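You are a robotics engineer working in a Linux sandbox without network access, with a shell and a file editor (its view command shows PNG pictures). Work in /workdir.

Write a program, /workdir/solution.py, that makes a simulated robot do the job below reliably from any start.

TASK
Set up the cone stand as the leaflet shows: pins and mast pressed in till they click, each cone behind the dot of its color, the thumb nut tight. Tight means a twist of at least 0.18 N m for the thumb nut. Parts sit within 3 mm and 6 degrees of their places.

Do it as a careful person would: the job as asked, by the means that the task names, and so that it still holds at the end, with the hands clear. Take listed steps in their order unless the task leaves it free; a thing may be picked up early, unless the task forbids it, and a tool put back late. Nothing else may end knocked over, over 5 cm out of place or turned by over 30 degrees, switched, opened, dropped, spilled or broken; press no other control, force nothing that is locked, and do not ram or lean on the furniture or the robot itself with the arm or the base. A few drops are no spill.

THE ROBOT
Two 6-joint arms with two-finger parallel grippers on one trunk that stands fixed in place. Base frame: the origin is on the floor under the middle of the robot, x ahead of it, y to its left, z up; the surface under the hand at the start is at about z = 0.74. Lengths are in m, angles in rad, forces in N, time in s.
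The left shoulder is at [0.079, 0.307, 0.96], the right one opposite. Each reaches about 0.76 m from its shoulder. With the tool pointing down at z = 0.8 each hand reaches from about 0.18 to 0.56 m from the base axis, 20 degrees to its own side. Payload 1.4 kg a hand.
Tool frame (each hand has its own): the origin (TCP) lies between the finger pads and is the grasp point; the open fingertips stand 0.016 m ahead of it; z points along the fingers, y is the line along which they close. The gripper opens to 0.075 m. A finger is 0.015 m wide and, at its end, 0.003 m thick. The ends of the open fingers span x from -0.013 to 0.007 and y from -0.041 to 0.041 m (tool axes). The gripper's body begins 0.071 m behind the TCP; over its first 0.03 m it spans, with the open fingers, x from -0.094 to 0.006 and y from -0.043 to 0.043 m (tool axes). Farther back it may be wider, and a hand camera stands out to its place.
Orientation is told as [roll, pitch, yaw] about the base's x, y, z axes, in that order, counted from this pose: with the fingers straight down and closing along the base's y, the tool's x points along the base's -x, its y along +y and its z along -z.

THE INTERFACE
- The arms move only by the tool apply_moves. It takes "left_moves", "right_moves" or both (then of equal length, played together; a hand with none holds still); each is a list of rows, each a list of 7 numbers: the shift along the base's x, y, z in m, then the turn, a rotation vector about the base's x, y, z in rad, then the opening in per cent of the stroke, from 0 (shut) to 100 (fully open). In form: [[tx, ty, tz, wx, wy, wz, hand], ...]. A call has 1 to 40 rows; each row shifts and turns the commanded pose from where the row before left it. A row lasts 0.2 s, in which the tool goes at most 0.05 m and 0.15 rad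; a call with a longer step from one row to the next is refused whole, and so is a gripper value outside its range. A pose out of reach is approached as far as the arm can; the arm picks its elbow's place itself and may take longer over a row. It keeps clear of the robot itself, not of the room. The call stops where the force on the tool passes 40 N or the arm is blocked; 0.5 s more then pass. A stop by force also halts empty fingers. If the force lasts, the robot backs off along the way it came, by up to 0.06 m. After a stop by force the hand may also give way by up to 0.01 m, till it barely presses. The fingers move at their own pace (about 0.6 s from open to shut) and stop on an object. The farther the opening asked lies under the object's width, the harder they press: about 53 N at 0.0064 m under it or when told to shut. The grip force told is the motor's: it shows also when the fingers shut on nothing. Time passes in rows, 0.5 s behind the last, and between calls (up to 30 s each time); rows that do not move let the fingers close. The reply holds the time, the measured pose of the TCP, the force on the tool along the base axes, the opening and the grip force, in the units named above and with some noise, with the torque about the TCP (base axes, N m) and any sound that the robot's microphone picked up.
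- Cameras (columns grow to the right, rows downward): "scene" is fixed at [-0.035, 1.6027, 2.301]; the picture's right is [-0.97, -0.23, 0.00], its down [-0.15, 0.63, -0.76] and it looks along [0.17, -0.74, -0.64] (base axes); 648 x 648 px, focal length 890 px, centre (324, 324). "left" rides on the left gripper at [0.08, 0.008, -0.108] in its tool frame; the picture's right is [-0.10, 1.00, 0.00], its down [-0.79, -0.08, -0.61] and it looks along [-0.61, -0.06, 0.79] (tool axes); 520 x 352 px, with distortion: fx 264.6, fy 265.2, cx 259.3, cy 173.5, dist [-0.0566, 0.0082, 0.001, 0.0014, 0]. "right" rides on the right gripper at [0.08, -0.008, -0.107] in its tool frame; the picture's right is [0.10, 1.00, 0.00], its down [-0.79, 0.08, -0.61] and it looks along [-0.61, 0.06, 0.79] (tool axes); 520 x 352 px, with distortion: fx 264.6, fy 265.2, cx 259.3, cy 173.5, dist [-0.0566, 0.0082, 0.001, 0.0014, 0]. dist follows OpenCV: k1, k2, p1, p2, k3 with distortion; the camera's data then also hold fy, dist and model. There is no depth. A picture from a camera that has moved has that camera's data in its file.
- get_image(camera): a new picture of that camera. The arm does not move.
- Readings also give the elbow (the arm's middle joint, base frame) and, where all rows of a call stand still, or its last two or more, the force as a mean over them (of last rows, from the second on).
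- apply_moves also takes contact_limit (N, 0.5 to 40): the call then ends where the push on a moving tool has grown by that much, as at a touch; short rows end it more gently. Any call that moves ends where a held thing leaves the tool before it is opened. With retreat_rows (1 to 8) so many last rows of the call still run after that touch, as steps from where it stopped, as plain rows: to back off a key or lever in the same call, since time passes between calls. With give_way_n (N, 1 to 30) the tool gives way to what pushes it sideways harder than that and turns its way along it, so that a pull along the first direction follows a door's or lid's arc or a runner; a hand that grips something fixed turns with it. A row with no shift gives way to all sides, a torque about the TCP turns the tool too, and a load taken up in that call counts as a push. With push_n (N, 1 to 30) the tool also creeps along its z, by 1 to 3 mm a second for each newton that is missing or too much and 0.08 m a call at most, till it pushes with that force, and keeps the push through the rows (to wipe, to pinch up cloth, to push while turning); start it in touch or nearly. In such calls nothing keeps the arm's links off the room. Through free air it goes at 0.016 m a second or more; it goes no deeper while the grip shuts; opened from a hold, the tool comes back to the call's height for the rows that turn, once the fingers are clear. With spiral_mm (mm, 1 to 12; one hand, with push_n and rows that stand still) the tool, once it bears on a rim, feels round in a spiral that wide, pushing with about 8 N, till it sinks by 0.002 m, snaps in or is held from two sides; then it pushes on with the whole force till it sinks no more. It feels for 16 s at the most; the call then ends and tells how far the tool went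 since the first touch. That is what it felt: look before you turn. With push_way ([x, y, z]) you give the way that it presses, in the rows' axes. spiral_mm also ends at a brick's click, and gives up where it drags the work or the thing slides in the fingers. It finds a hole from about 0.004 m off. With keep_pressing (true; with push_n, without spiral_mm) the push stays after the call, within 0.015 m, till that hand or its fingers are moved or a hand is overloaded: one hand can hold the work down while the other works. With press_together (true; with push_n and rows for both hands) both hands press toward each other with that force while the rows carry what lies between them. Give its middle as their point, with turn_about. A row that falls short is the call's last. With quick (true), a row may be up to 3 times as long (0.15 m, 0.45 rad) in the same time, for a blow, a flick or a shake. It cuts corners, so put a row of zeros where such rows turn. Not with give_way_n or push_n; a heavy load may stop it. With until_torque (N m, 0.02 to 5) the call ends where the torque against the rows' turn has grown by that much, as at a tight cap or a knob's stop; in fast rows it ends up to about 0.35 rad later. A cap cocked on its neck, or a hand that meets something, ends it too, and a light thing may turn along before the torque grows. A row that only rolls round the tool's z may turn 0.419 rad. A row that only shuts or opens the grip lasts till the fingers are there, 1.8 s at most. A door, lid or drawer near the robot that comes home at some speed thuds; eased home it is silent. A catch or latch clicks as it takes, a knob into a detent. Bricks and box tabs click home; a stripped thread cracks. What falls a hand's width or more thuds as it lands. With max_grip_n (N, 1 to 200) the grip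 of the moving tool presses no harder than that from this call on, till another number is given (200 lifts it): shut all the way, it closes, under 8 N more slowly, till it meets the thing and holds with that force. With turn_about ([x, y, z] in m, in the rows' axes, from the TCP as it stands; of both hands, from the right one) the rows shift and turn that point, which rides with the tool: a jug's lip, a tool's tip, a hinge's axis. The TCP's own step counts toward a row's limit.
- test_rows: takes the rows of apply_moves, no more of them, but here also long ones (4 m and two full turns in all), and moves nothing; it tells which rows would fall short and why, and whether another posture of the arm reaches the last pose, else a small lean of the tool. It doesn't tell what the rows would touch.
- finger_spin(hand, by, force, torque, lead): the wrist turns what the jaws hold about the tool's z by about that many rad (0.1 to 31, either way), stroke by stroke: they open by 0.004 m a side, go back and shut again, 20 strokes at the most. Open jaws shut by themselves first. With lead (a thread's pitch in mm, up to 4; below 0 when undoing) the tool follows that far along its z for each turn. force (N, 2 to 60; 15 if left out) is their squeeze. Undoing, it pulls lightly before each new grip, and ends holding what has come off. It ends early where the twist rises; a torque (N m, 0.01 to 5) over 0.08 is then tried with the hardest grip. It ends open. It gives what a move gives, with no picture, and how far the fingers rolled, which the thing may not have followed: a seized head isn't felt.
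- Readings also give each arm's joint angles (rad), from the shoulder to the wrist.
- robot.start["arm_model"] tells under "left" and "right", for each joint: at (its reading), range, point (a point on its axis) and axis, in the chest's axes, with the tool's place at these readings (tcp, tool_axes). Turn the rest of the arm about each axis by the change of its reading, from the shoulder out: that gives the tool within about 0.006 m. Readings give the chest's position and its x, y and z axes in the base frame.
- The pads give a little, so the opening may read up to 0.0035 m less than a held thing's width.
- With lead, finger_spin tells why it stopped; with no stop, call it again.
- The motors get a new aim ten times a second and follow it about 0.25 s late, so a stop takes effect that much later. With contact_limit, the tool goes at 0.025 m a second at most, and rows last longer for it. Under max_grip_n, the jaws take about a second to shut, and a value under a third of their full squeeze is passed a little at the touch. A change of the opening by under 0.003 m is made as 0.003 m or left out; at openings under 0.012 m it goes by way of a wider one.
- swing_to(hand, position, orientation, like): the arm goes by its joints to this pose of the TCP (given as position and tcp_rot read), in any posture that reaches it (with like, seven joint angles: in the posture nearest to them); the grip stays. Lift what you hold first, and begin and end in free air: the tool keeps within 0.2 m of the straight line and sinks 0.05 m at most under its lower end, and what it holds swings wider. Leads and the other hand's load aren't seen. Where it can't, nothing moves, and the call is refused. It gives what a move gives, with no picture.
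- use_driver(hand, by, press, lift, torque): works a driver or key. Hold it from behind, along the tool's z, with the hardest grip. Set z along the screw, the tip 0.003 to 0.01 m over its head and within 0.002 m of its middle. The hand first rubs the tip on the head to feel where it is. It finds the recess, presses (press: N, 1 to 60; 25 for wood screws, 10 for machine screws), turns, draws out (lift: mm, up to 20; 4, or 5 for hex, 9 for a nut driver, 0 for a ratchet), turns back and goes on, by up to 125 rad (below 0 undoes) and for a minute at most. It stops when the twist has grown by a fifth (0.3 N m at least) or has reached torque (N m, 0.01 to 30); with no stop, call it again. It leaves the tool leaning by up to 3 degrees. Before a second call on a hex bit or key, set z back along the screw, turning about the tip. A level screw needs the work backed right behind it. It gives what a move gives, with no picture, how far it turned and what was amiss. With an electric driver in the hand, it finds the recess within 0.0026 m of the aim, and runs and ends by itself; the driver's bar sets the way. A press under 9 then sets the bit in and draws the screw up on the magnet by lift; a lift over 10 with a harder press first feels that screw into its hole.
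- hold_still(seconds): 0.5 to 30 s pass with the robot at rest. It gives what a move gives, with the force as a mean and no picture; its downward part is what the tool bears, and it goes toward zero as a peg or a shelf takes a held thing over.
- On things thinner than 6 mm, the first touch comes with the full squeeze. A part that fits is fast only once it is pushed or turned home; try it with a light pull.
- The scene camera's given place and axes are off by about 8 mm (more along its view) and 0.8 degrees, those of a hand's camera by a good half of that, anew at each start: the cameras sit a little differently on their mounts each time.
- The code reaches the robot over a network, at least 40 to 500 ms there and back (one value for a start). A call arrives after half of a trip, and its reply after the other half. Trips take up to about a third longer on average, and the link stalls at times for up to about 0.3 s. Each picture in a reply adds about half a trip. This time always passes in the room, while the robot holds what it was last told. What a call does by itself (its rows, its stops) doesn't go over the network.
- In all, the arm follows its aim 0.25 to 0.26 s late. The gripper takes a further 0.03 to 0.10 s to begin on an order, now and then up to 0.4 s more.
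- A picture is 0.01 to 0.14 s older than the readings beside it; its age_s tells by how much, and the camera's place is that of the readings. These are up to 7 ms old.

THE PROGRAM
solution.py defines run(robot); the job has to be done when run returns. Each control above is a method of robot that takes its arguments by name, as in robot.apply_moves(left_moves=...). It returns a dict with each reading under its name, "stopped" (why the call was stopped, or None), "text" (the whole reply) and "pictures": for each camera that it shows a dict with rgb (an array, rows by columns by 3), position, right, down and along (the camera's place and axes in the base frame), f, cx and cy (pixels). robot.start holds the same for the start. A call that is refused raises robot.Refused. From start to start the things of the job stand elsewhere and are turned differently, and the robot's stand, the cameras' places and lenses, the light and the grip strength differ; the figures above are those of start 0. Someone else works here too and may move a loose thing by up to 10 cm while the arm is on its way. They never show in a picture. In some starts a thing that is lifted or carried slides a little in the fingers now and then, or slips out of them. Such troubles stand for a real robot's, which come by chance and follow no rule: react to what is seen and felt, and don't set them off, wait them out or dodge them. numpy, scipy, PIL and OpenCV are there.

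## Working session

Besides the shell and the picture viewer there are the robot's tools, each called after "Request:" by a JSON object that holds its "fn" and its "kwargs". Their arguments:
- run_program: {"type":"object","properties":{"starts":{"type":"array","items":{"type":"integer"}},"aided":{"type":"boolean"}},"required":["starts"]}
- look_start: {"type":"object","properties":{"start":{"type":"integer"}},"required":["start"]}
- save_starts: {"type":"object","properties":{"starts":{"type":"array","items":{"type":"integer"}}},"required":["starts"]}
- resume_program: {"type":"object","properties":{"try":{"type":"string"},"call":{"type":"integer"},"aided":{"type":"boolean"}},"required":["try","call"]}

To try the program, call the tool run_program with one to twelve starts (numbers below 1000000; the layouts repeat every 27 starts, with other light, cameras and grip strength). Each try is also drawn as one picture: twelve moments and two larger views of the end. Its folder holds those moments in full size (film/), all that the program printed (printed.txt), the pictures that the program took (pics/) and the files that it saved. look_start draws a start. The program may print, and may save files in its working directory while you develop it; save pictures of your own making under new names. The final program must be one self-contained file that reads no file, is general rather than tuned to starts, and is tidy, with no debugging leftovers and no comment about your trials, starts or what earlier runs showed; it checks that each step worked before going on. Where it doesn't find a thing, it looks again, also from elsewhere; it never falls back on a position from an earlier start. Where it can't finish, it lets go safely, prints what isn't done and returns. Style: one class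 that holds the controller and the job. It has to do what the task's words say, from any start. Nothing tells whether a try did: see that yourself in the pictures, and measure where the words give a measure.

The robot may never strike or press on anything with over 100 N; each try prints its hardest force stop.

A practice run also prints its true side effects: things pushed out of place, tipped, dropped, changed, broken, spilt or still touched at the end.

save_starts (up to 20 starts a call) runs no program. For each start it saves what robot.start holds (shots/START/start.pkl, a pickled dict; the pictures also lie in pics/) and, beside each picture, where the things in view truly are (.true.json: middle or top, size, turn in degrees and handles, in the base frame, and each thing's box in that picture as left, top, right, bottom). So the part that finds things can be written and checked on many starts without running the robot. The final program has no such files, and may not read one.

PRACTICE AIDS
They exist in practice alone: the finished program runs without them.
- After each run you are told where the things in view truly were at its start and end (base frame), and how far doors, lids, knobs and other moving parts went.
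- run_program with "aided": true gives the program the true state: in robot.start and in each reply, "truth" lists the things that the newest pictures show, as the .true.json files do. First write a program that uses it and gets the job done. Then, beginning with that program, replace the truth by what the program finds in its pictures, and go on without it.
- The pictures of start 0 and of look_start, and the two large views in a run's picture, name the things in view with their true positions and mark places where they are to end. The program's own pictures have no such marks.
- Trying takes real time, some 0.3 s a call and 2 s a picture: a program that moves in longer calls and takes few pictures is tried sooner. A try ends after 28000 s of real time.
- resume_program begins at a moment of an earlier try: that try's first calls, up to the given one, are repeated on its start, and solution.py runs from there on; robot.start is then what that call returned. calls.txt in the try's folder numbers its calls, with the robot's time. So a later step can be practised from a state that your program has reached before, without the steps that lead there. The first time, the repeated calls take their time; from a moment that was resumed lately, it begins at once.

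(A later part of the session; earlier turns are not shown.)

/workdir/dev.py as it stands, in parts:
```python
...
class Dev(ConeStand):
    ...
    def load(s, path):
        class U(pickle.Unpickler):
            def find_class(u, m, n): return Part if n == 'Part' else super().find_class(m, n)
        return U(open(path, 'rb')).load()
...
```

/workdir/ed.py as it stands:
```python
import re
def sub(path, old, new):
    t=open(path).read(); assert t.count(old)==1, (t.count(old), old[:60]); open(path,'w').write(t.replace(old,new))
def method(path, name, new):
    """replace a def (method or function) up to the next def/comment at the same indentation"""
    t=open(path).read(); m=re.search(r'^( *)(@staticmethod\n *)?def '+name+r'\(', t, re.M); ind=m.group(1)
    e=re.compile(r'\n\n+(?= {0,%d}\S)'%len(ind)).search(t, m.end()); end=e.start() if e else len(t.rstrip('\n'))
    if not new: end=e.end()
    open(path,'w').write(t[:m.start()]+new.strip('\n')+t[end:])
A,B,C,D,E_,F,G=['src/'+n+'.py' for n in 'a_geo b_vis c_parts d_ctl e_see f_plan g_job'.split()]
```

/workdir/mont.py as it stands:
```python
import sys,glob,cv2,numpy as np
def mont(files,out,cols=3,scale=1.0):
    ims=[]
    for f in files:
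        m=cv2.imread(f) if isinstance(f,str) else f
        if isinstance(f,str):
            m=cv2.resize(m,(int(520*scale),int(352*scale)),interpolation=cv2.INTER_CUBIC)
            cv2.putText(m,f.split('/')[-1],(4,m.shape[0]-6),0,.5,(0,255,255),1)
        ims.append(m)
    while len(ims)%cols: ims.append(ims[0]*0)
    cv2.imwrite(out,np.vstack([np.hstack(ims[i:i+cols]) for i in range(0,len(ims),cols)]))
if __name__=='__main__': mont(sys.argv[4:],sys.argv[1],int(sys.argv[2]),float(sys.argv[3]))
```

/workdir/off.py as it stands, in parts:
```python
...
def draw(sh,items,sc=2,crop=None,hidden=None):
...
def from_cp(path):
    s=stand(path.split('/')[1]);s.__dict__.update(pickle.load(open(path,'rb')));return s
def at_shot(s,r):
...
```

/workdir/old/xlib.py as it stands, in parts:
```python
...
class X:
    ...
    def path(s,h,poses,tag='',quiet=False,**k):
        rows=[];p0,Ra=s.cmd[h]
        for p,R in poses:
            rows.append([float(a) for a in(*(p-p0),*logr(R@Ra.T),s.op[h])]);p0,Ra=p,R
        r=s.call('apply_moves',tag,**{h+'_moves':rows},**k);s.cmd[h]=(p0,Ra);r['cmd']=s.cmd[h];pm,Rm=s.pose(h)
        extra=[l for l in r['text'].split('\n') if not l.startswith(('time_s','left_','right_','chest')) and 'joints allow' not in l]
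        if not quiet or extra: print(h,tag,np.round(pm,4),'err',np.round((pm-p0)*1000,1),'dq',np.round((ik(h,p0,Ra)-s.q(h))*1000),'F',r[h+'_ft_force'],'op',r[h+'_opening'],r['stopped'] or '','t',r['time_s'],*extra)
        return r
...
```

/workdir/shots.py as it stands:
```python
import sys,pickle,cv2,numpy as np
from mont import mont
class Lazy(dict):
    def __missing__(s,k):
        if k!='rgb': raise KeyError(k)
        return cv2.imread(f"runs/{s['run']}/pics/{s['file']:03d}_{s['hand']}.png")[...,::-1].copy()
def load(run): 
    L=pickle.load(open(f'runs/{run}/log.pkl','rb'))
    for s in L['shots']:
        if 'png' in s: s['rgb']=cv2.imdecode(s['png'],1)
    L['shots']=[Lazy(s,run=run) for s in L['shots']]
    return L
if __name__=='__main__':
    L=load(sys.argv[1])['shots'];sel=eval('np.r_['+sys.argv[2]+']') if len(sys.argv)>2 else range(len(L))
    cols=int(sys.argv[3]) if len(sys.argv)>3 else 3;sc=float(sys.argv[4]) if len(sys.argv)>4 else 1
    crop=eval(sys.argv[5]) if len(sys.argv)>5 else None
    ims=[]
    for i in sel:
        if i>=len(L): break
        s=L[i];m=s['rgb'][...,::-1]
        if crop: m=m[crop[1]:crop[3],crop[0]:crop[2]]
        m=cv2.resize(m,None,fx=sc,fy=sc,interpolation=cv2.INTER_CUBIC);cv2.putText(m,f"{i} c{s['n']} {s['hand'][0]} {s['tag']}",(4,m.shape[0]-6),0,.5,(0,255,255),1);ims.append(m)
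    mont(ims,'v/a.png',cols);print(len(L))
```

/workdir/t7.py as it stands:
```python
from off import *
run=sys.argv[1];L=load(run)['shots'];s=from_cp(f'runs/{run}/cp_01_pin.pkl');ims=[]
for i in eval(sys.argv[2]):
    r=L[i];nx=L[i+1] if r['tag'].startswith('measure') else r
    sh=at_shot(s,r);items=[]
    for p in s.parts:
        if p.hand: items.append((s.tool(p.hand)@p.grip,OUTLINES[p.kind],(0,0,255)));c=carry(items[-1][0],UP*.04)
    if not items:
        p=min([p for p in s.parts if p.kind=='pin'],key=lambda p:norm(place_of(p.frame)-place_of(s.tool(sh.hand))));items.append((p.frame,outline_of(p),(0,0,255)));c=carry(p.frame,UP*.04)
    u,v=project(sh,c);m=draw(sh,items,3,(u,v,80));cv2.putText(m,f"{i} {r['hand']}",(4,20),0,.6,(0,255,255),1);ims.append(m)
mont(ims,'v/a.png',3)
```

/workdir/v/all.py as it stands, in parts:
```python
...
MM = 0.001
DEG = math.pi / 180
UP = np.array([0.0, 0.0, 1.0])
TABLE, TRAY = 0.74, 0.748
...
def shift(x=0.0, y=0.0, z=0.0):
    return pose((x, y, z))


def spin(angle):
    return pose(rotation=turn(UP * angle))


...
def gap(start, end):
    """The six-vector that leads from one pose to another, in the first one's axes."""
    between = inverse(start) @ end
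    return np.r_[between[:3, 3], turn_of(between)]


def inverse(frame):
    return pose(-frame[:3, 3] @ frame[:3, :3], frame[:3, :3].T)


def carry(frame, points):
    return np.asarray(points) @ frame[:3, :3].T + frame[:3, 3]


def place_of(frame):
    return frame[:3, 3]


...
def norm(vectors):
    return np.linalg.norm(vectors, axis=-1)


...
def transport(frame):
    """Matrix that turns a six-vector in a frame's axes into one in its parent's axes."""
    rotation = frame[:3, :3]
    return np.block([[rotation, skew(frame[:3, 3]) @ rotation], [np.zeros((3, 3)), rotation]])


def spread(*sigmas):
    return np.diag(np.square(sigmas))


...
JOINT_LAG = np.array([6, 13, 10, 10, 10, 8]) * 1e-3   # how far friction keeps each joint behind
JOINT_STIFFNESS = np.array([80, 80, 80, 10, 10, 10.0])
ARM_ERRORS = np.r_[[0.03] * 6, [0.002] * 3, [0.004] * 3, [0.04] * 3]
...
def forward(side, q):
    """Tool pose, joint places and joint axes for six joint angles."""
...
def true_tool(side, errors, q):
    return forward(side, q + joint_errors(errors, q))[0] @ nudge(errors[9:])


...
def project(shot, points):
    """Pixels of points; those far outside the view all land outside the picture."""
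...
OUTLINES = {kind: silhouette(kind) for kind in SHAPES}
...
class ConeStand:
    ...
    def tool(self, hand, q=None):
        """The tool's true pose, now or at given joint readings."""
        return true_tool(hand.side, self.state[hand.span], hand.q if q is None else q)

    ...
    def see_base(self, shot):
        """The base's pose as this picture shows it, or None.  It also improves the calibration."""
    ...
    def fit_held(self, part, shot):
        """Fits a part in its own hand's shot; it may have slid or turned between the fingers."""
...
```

View /workdir/v/a.png

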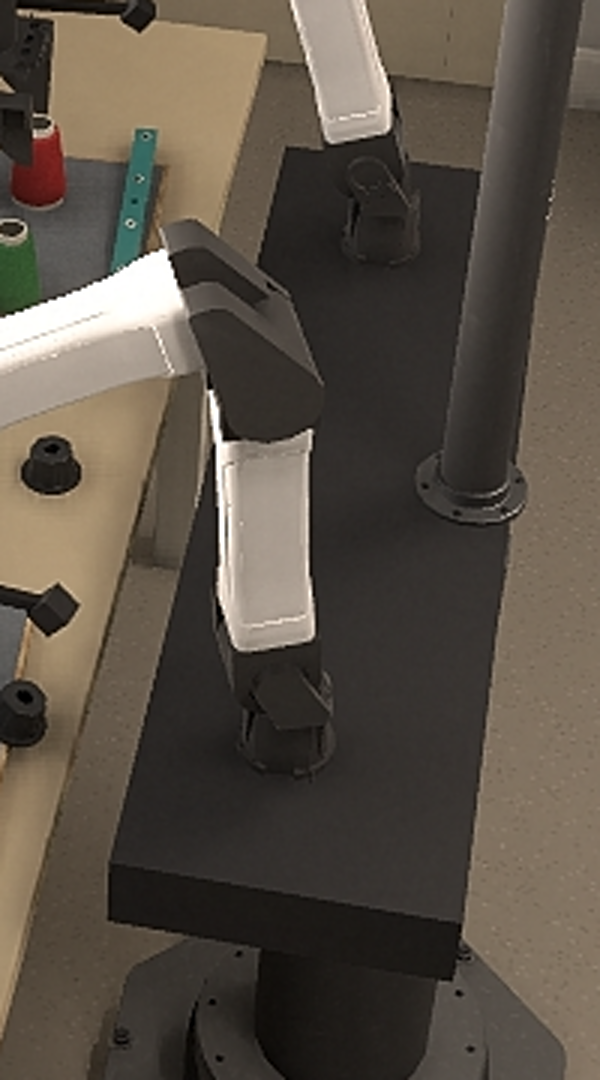

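```bash
cd /workdir && ls runs/023_start10/pics | tr '\n' ' '; echo; ls runs/023_start2/pics | wc -l; head -c 1500 runs/023_start10/calls.txt; du -sh runs
```

```text
000_left.json 000_left.png 000_right.json 000_right.png 000_scene.json 000_scene.png 006_left.json 006_left.png 009_left.json 009_left.png 011_left.json 011_left.png 014_left.json 014_left.png 016_left.json 016_left.png 019_left.json 019_left.png 021_left.json 021_left.png 024_left.json 024_left.png 026_left.json 026_left.png 029_left.json 029_left.png 031_left.json 031_left.png 034_left.json 034_left.png 038_right.json 038_right.png 040_right.json 040_right.png 043_right.json 043_right.png 045_right.json 045_right.png 048_right.json 048_right.png 050_right.json 050_right.png 053_right.json 053_right.png 055_right.json 055_right.png 058_right.json 058_right.png 060_right.json 060_right.png 063_right.json 063_right.png 065_right.json 065_right.png 068_right.json 068_right.png 070_right.json 070_right.png 073_right.json 073_right.png 077_left.json 077_left.png 079_left.json 079_left.png 082_left.json 082_left.png 086_left.json 086_left.png 088_left.json 088_left.png 090_left.json 090_left.png 095_left.json 095_left.png 099_right.json 099_right.png 100_left.json 100_left.png 104_right.json 104_right.png 105_left.json 105_left.png 108_right.json 108_right.png 109_left.json 109_left.png 121_left.json 121_left.png 122_right.json 122_right.png 127_left.json 127_left.png 129_left.json 129_left.png 132_left.json 132_left.png 136_left.json 136_left.png 140_right.json 140_right.png 141_left.json 141_left.png 147_right.json 147_right.png 148_left.json 148_left.png 151_right.json 151_right.png 152_left.json 152_left.png 164_left.json 164_left.png 165_right.json 165_right.png 170_left.json 170_left.png 172_left.json 172_left.png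 174_left.json 174_left.png 178_left.json 178_left.png 182_right.json 182_right.png 183_left.json 183_left.png 187_right.json 187_right.png 188_left.json 188_left.png 191_right.json 191_right.png 192_left.json 192_left.png 196_right.json 196_right.png 197_left.json 197_left.png 203_right.json 203_right.png 204_left.json 204_left.png 225_right.json 225_right.png 229_right.json 229_right.png 230_left.json 230_left.png 234_right.json 234_right.png 235_left.json 235_left.png 237_right.json 237_right.png 238_left.json 238_left.png 241_right.json 241_right.png 242_left.json 242_left.png 246_right.json 246_right.png 247_left.json 247_left.png 264_right.json 264_right.png 
206
1 1.1 s apply_moves
2 2.3 s apply_moves
3 5.9 s apply_moves
4 9.5 s apply_moves
5 9.8 s get_image
6 14.4 s apply_moves
7 14.6 s get_image
8 18.4 s apply_moves
9 18.7 s get_image
10 22.4 s apply_moves
11 22.6 s get_image
12 26.1 s apply_moves
13 26.3 s get_image
14 29.7 s apply_moves
15 30.0 s get_image
16 32.4 s apply_moves
17 32.7 s get_image
18 35.1 s apply_moves
19 35.4 s get_image
20 38.8 s apply_moves
21 39.0 s get_image
22 41.2 s apply_moves
23 41.6 s get_image
24 44.9 s apply_moves
25 45.2 s get_image
26 47.6 s apply_moves
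27 47.8 s get_image
28 50.8 s apply_moves
29 54.4 s apply_moves
30 54.8 s get_image
31 59.0 s apply_moves
32 59.4 s get_image
33 63.3 s apply_moves
34 63.5 s get_image
35 67.1 s apply_moves
36 67.4 s get_image
37 70.9 s apply_moves
38 71.2 s get_image
39 74.6 s apply_moves
40 75.0 s get_image
41 77.6 s apply_moves
42 78.0 s get_image
43 80.3 s apply_moves
44 80.6 s get_image
45 84.2 s apply_moves
46 84.4 s get_image
47 86.7 s apply_moves
48 87.0 s get_image
49 90.2 s apply_moves
50 90.5 s get_image
51 93.0 s apply_moves
52 93.2 s get_image
53 106.3 s apply_moves
54 106.6 s get_image
55 110.6 s apply_moves
56 110.8 s get_image
57 113.8 s apply_moves
58 114.1 s get_image
59 119.2 s apply_moves
60 124.3 s apply_moves
61 124.6 s get_image
62 129.3 s apply_moves
63 129.6 s get_image
64 134.2 s apply_moves
65 134.7 s get_image
66 139.0 s apply_moves
67 143.1 s apply_moves
68 143.4 s get_image
69 145.3 s apply_moves
70 145.7 s get_image
71 147.4 s apply_mov694M	runs
```

```bash
cd /workdir && python3 - <<'E'
from ed import *
sub('shots.py','''return cv2.imread(f"runs/{s['run']}/pics/{s['file']:03d}_{s['hand']}.png")[...,::-1].copy()''','''return cv2.imread(s['path'])[...,::-1].copy()''')
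sub('shots.py',"    L['shots']=[Lazy(s,run=run) for s in L['shots']]","""    import glob,os
    fs=sorted([f for f in glob.glob(f'runs/{run}/pics/*.png') if not os.path.basename(f).startswith('000')],key=lambda f:int(os.path.basename(f).split('_')[0]))
    fs+=[None]*len(L['shots'])
    L['shots']=[Lazy(s,run=run,path=f) for s,f in zip(L['shots'],fs)]""")
E
python3 t7.py 023_start10 "[55,56,57,58,60,66,67,69,70]"
```

```text
(no output)
```

View /workdir/v/a.png

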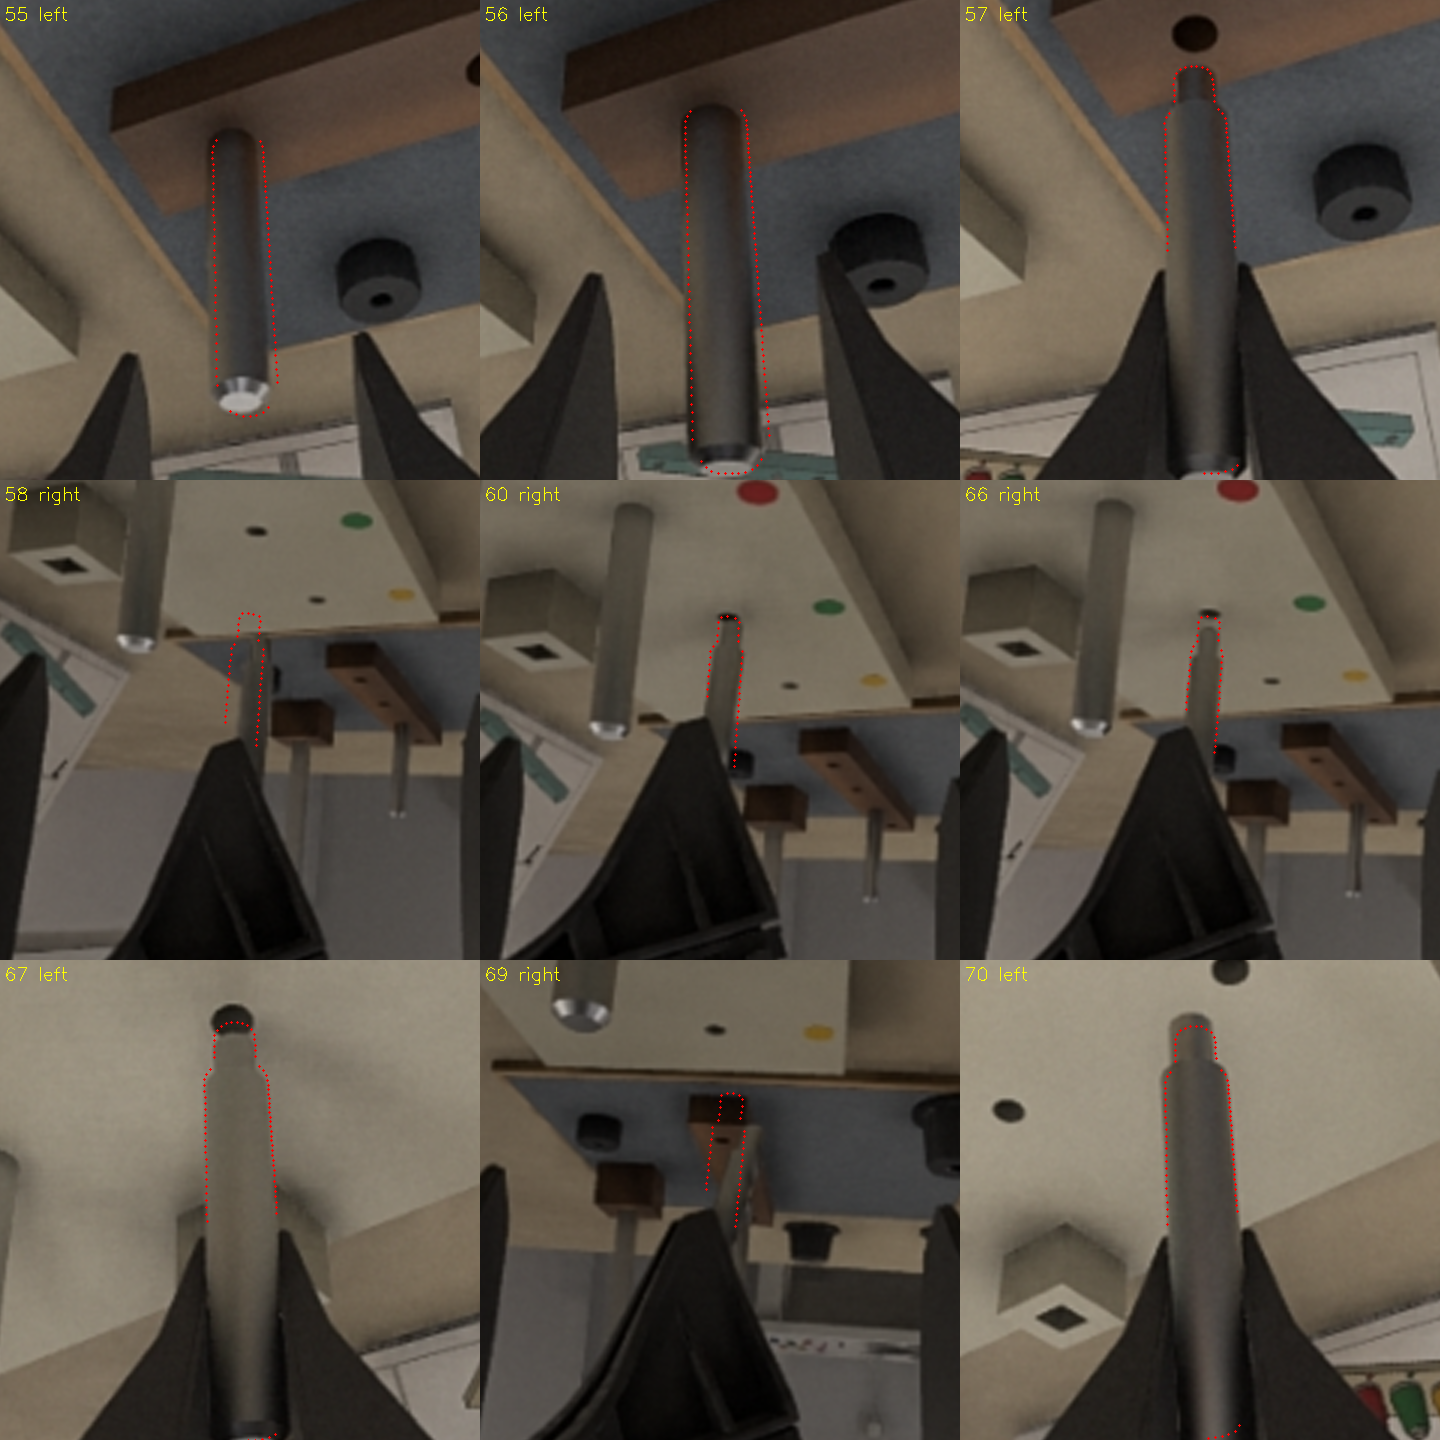

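```bash
cd /workdir && cat > t7.py <<'E'
from off import *
ims=[]
for run,idx in eval(sys.argv[1]):
  L=load(run)['shots'];s=from_cp(f'runs/{run}/cp_01_pin.pkl')
  for n in idx:
    i=[k for k,r in enumerate(L) if r['n']==n][0]
    r=L[i];sh=at_shot(s,r);p=sh.hand.load;p.taken=p.grip
    f0=s.tool(p.hand)@p.grip;fit=s.fit_held(p,sh);print(run,n,fit.share,gap(f0,fit.frame)*((1000,)*3+(57,)*3),np.sqrt(np.diag(fit.doubt))*((1000,)*3+(57,)*3))
    items=[(f0,OUTLINES[p.kind],(0,0,255)),(fit.frame,OUTLINES[p.kind],(0,255,0))]
    col=[]
    for z in (.006,.078):
        u,v=project(sh,carry(f0,UP*z));col.append(draw(sh,items,7,(u,v,24)))
    ims.append(np.vstack(col))
mont(ims,'v/a.png',4)
E
python3 t7.py "[('023_start2',[76,125,164,201]),('023_start10',[76,111,149,172])]"
```

```text
023_start2 76 0.9736842105263158 [ 4.5  0.8 -3.   0.3 -2.4 -0. ] [0.8 0.2 0.8 0.3 0.9 0.6]
023_start2 125 0.8441558441558441 [ 3.9 -0.2 -3.1  0.1 -2.2  0. ] [0.8 0.1 0.8 0.2 0.9 0.6]
023_start2 164 0.971830985915493 [ 0.1  0.1 -1.3  0.2 -0.5  0. ] [0.7 0.2 0.7 0.3 0.9 0.6]
023_start2 201 0.9605263157894737 [ 0.7  0.2 -0.2  0.2 -0.5 -0. ] [0.6 0.3 0.7 0.5 0.8 0.6]
023_start10 76 0.9240506329113924 [ 0.6  0.4 -0.7  0.4 -1.  -0. ] [0.7 0.2 0.7 0.3 0.9 0.6]
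023_start10 111 0.9866666666666667 [ 0.1 -0.1 -1.2  0.  -0.7 -0. ] [0.7 0.1 0.7 0.2 0.9 0.6]
023_start10 149 0.96 [ 0.2  0.4  0.   0.4 -0.8 -0. ] [0.7 0.3 0.8 0.3 0.9 0.6]
023_start10 172 0.8701298701298701 [ 2.9 -1.2 -0.6 -0.6 -1.5  0. ] [0.7 0.3 0.8 0.3 0.9 0.6]
```

View /workdir/v/a.png

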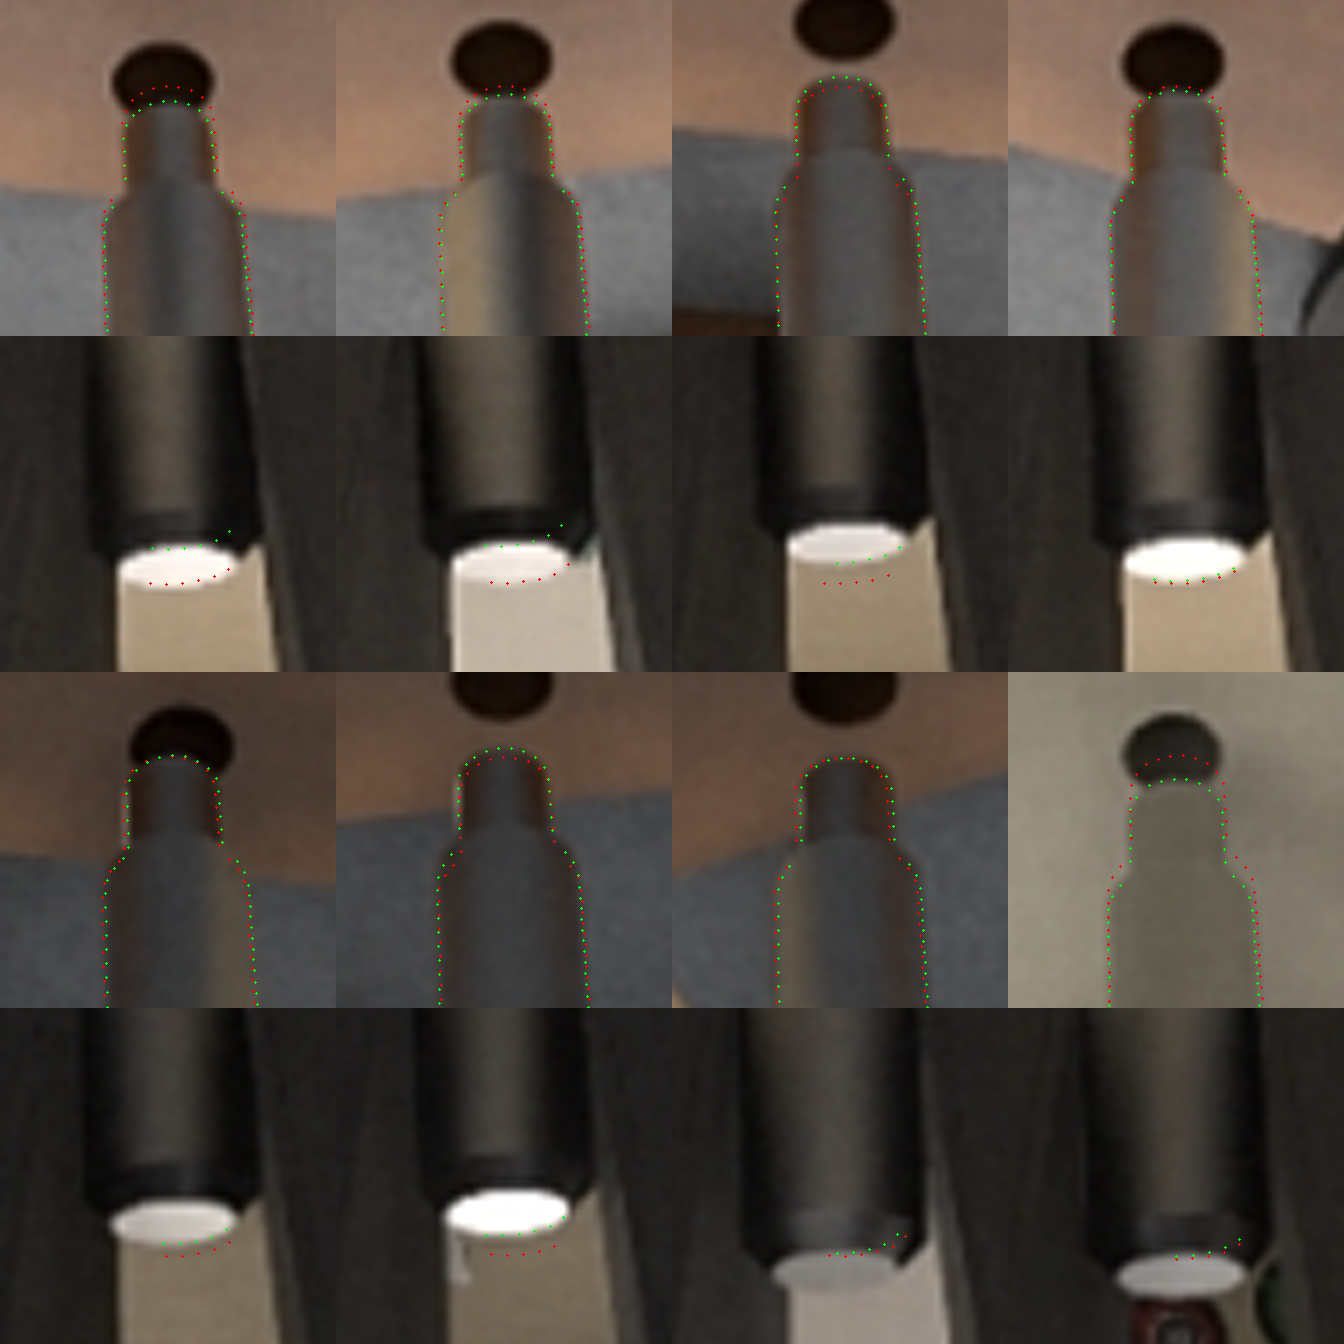

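```bash
cd /workdir && cat > t8.py <<'E'
from off import *
def collect(run):
    L=load(run);S=L['shots'];s=from_cp(f'runs/{run}/cp_01_pin.pkl');calls={c[0]:c for c in L['calls']};out=[]
    for r in S[1:]:
        if r['parts'][0]['frame'] is None: continue
        sh=at_shot(s,r);got=[]
        s.learn=lambda shot,seen,noise:got.append((seen,noise))
        if s.see_base(sh) is None: continue
        n=r['n']
        while r['hand']+'_ft_force' not in calls[n][2]: n-=1
        c=calls[n][2];h=r['hand']
        out.append(dict(hand=h,q=r['q'],seen=got[0][0],noise=got[0][1],F=np.array(c[h+'_ft_force']),T=np.array(c[h+'_ft_torque']),mount=r['mount'],tag=r['tag'],n=r['n'],state=r['state'],truth=r['truth']))
    return out
pickle.dump({run:collect(run) for run in sys.argv[1:]},open('v/cal8.pkl','wb'))
E
python3 t8.py 023_start2 023_start10 023_start1 023_start13 && cat > t9.py <<'E'
from off import *
from scipy.optimize import least_squares
D=pickle.load(open('v/cal8.pkl','rb'))
for run in ('023_start2','023_start10'):
  for hn,side in(('left',-1),('right',1)):
    R=[r for r in D[run] if r['hand']==hn]
    b=[[t for t in r['truth'] if 'stand base' in t['name']][0] for r in R]
    B=[shift(*t['centre'][:2],TABLE)@spin((t['yaw']+90)*DEG) for t in b]
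    R=[r for r,x in zip(R,B) if norm(gap(B[-1],x)[:2])<.0015]
    for r in R:
        f,pl,ax=forward(side,r['q']);r['tau']=-((np.cross(place_of(f)-pl,r['F'])+r['T'])*ax).sum(1);r['d']=r['tau']/JOINT_STIFFNESS
    if len(R)<25: continue
    def res(x,mode,raw=False):
        o=[]
        for r in R:
            d=r['d']/JOINT_LAG
            e=np.zeros(6) if mode==0 else x[18:24]*d if mode==1 else x[18:24]*d+x[24:30]*np.tanh(d/mode*10)
            cam=true_tool(side,x[:15],r['q']+e)@r['mount']
            g=gap(r['seen'],inverse(cam)@shift(*x[15:17],TABLE)@spin(x[17]))
            lever=transport(inverse(r['mount']@r['seen']))
            N=3*r['noise']+lever@spread(*[.4*MM]*3,*[.002]*3)@lever.T
            o.append(np.linalg.solve(lever,g) if raw else np.linalg.solve(np.linalg.cholesky(N),g))
        if raw: return np.array(o)
        return np.r_[np.ravel(o),x[:15]/ARM_ERRORS,x[18:]/.005]
    x0=np.r_[R[-1]['state'][:15] if side<0 else R[-1]['state'][15:30],R[-1]['state'][30:],np.zeros(12)]
    for mode in (0,1,1.01,3):
        f=least_squares(res,x0,args=(mode,),loss='soft_l1',x_scale=.001);g=res(f.x,mode,True);m=[r['tag'].startswith('measure') for r in R]
        print(run,hn,len(R),mode,f'cost {f.cost:.0f}','rms',np.round(g[m].std(0)*((1000,)*3+(57,)*3),2).tolist(),f.x[18:]*1000)
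    print(np.array([r['d'] for r in R if r['tag'].startswith('measure')])[:14]*1000)
E
python3 t9.py
```

```text
023_start2 left 41 0 cost 146 rms [0.29, 0.65, 0.21, 0.12, 0.09, 0.15] [0. 0. 0. 0. 0. 0. 0. 0. 0. 0. 0. 0.]
023_start2 left 41 1 cost 129 rms [0.33, 0.51, 0.24, 0.12, 0.1, 0.11] [-2.8 -1.2  0.6 -0.1  0.4  0.6  0.   0.   0.   0.   0.   0. ]
023_start2 left 41 1.01 cost 123 rms [0.26, 0.49, 0.22, 0.12, 0.1, 0.11] [-2.  -1.   1.3 -0.1 -0.5  0.4 -0.7 -0.3 -1.  -0.4  1.5  0.4]
023_start2 left 41 3 cost 122 rms [0.26, 0.49, 0.22, 0.11, 0.1, 0.11] [-0.9 -0.7  1.5 -0.1 -0.7  0.3 -1.7 -0.6 -1.3 -0.3  2.   0.5]
[[  -1.6  -16.5  -32.  -179.2    4.4    0.5]
 [   0.6    5.1    2.7   -2.3   -2.9   -3.9]
 [  -4.9   -2.4   -0.1    7.2    9.7  -10.3]
 [  -3.5    9.9    9.    28.5    7.8   -7.5]
 [  -5.6    8.2    2.4  -18.1   13.9   -9.1]
 [  -1.   -12.8  -28.6 -150.3    2.3   -1.9]
 [  -3.3   -4.   -19.2 -111.2    7.1   -6.2]
 [  -0.     8.3    8.5   26.2    0.1   -1.1]
 [  -2.    13.     6.7    1.5    6.5   -9.1]
 [   3.9   -0.   -11.6  -77.1   -8.2   11.1]
 [  -0.5    5.5   -2.9  -38.    -1.5   -4.6]
 [  -1.4    5.7    5.3    9.8    1.7   -7.7]
 [  -6.2   17.    15.9   38.9   17.1  -10.5]
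 [   6.8    1.3   19.4  109.5  -25.9    1.5]]
023_start2 right 36 0 cost 95 rms [0.5, 0.41, 0.46, 0.09, 0.07, 0.11] [0. 0. 0. 0. 0. 0. 0. 0. 0. 0. 0. 0.]
023_start2 right 36 1 cost 85 rms [0.53, 0.42, 0.52, 0.11, 0.05, 0.13] [-1.4  2.7 -0.5  0.1 -0.3  0.2  0.   0.   0.   0.   0.   0. ]
023_start2 right 36 1.01 cost 83 rms [0.53, 0.39, 0.55, 0.11, 0.06, 0.13] [-0.8  3.1 -0.5  0.1 -0.   0.2 -0.8 -0.1  0.  -0.3 -0.3  0. ]
023_start2 right 36 3 cost 84 rms [0.53, 0.39, 0.54, 0.11, 0.05, 0.13] [-0.7  3.1 -0.3  0.1 -0.1  0.3 -1.  -0.2 -0.2 -0.2 -0.1 -0.2]
[[  2.1   3.8   3.9  -0.6  -1.3  -7.7]
 [  1.    4.9   4.7   3.2   3.7 -10. ]
 [  4.3   3.6   4.4   4.2 -13.7  -2.3]
 [ -1.4   4.5   2.1  -9.9  13.1 -11.6]
 [  2.1   1.3  -0.8 -18.   -6.5  -7.8]
 [  4.3   7.3   8.1  15.   -7.7  -5.1]
 [  6.7   3.9   4.6   4.8 -20.2  -5.1]
 [  1.6   8.2   6.4   3.    5.6  -6. ]
 [ -1.2   5.7   2.3 -14.   13.3 -11.3]
 [  7.5   4.1  -7.5 -46.  -24.9   1.6]
 [  0.7   6.2   4.1   4.4   1.8  -3. ]
 [  1.8   3.4   0.1 -11.9  -5.9  -3.9]
 [  1.8   9.4   8.7  22.5  -3.7  -2.1]
 [  3.1  13.9  11.   28.7  -4.6  -3.6]]
023_start10 left 33 0 cost 126 rms [0.36, 0.68, 0.31, 0.16, 0.08, 0.16] [0. 0. 0. 0. 0. 0. 0. 0. 0. 0. 0. 0.]
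023_start10 left 33 1 cost 116 rms [0.36, 0.58, 0.36, 0.16, 0.08, 0.15] [-1.7 -1.6  0.4  0.   0.7 -0.5  0.   0.   0.   0.   0.   0. ]
023_start10 left 33 1.01 cost 110 rms [0.34, 0.49, 0.35, 0.15, 0.08, 0.14] [-0.7 -2.1  0.9 -0.   1.3 -0.5 -0.8  0.6 -0.8  0.4 -1.3  0.1]
023_start10 left 33 3 cost 110 rms [0.34, 0.49, 0.35, 0.15, 0.08, 0.15] [-0.5 -2.2  1.  -0.   1.2 -0.2 -1.2  0.8 -1.1  0.8 -1.1 -0.5]
[[  -3.4    7.3    8.4   34.9    4.4   -8. ]
 [  -5.9   10.5    9.1   29.2   11.1   -6.7]
 [   2.4  -10.1  -24.2 -131.9   -2.2   -0.3]
 [   0.8   11.2    6.2    1.1   -5.2   -1.1]
 [  -0.7   10.1   -0.1  -38.1   -3.6   -5.2]
 [   0.2  -13.9   -9.4   -4.4    0.6    0.6]
 [   0.6  -10.4  -28.2 -145.9    4.4   10.7]
 [  -4.6   -5.6  -12.7  -62.1   11.1  -14.2]
 [  -2.2   14.3   13.9   36.8    8.    -9.2]
 [ -14.1    2.3   -8.9  -72.7   39.7  -18.9]
 [  -4.3   15.4   11.9   22.9   11.1  -11. ]
 [   2.7    5.9    2.2  -13.8   -3.5    1.2]
 [   2.3    8.9    6.     6.1   -8.5   -0.7]
 [  -5.2   13.2    7.5   -0.1   14.2   -8.9]]
023_start10 right 31 0 cost 117 rms [0.47, 0.81, 0.41, 0.18, 0.13, 0.11] [0. 0. 0. 0. 0. 0. 0. 0. 0. 0. 0. 0.]
023_start10 right 31 1 cost 106 rms [0.49, 0.83, 0.36, 0.19, 0.13, 0.12] [-0.8  2.7  0.4  0.  -0.5  0.8  0.   0.   0.   0.   0.   0. ]
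023_start10 right 31 1.01 cost 103 rms [0.51, 0.8, 0.36, 0.18, 0.13, 0.12] [-1.   1.3  1.2 -0.  -2.4  0.3  0.2  0.2 -0.3 -0.7  1.9  1.3]
023_start10 right 31 3 cost 102 rms [0.51, 0.79, 0.37, 0.18, 0.12, 0.12] [-1.1  1.6  1.2 -0.  -3.  -0.1  0.2 -0.1 -0.3 -0.9  2.7  2.1]
[[  2.2   3.9   2.4 -14.8  -0.5 -11.2]
 [  5.9   4.7   5.2  -2.4  -8.   -9.5]
 [  3.2   4.1   3.4  -4.7  -5.8  -7.3]
 [  4.8   6.8   7.4   8.   -9.4  -5.2]
 [  3.3   6.1   5.9   3.2  -4.9  -5.5]
 [  1.    5.8   5.    0.1   2.6  -4. ]
 [  4.3   8.    8.1  16.4  -9.7   1.4]
 [  1.4   7.6   4.9  -1.4   1.4  -6.2]
 [  3.2  11.9  11.4  23.8   2.3  -5.9]
 [ -0.    6.1   9.2  26.2   5.4  -5.7]
 [  4.1   3.5   0.9 -11.5 -12.5  -4.2]
 [ -1.3   3.   -7.2 -51.3   8.6 -17.8]
 [  1.8   4.    0.5 -11.2  -2.   -4.8]
 [  2.8   8.1   2.  -13.5   2.1  -9.2]]
```

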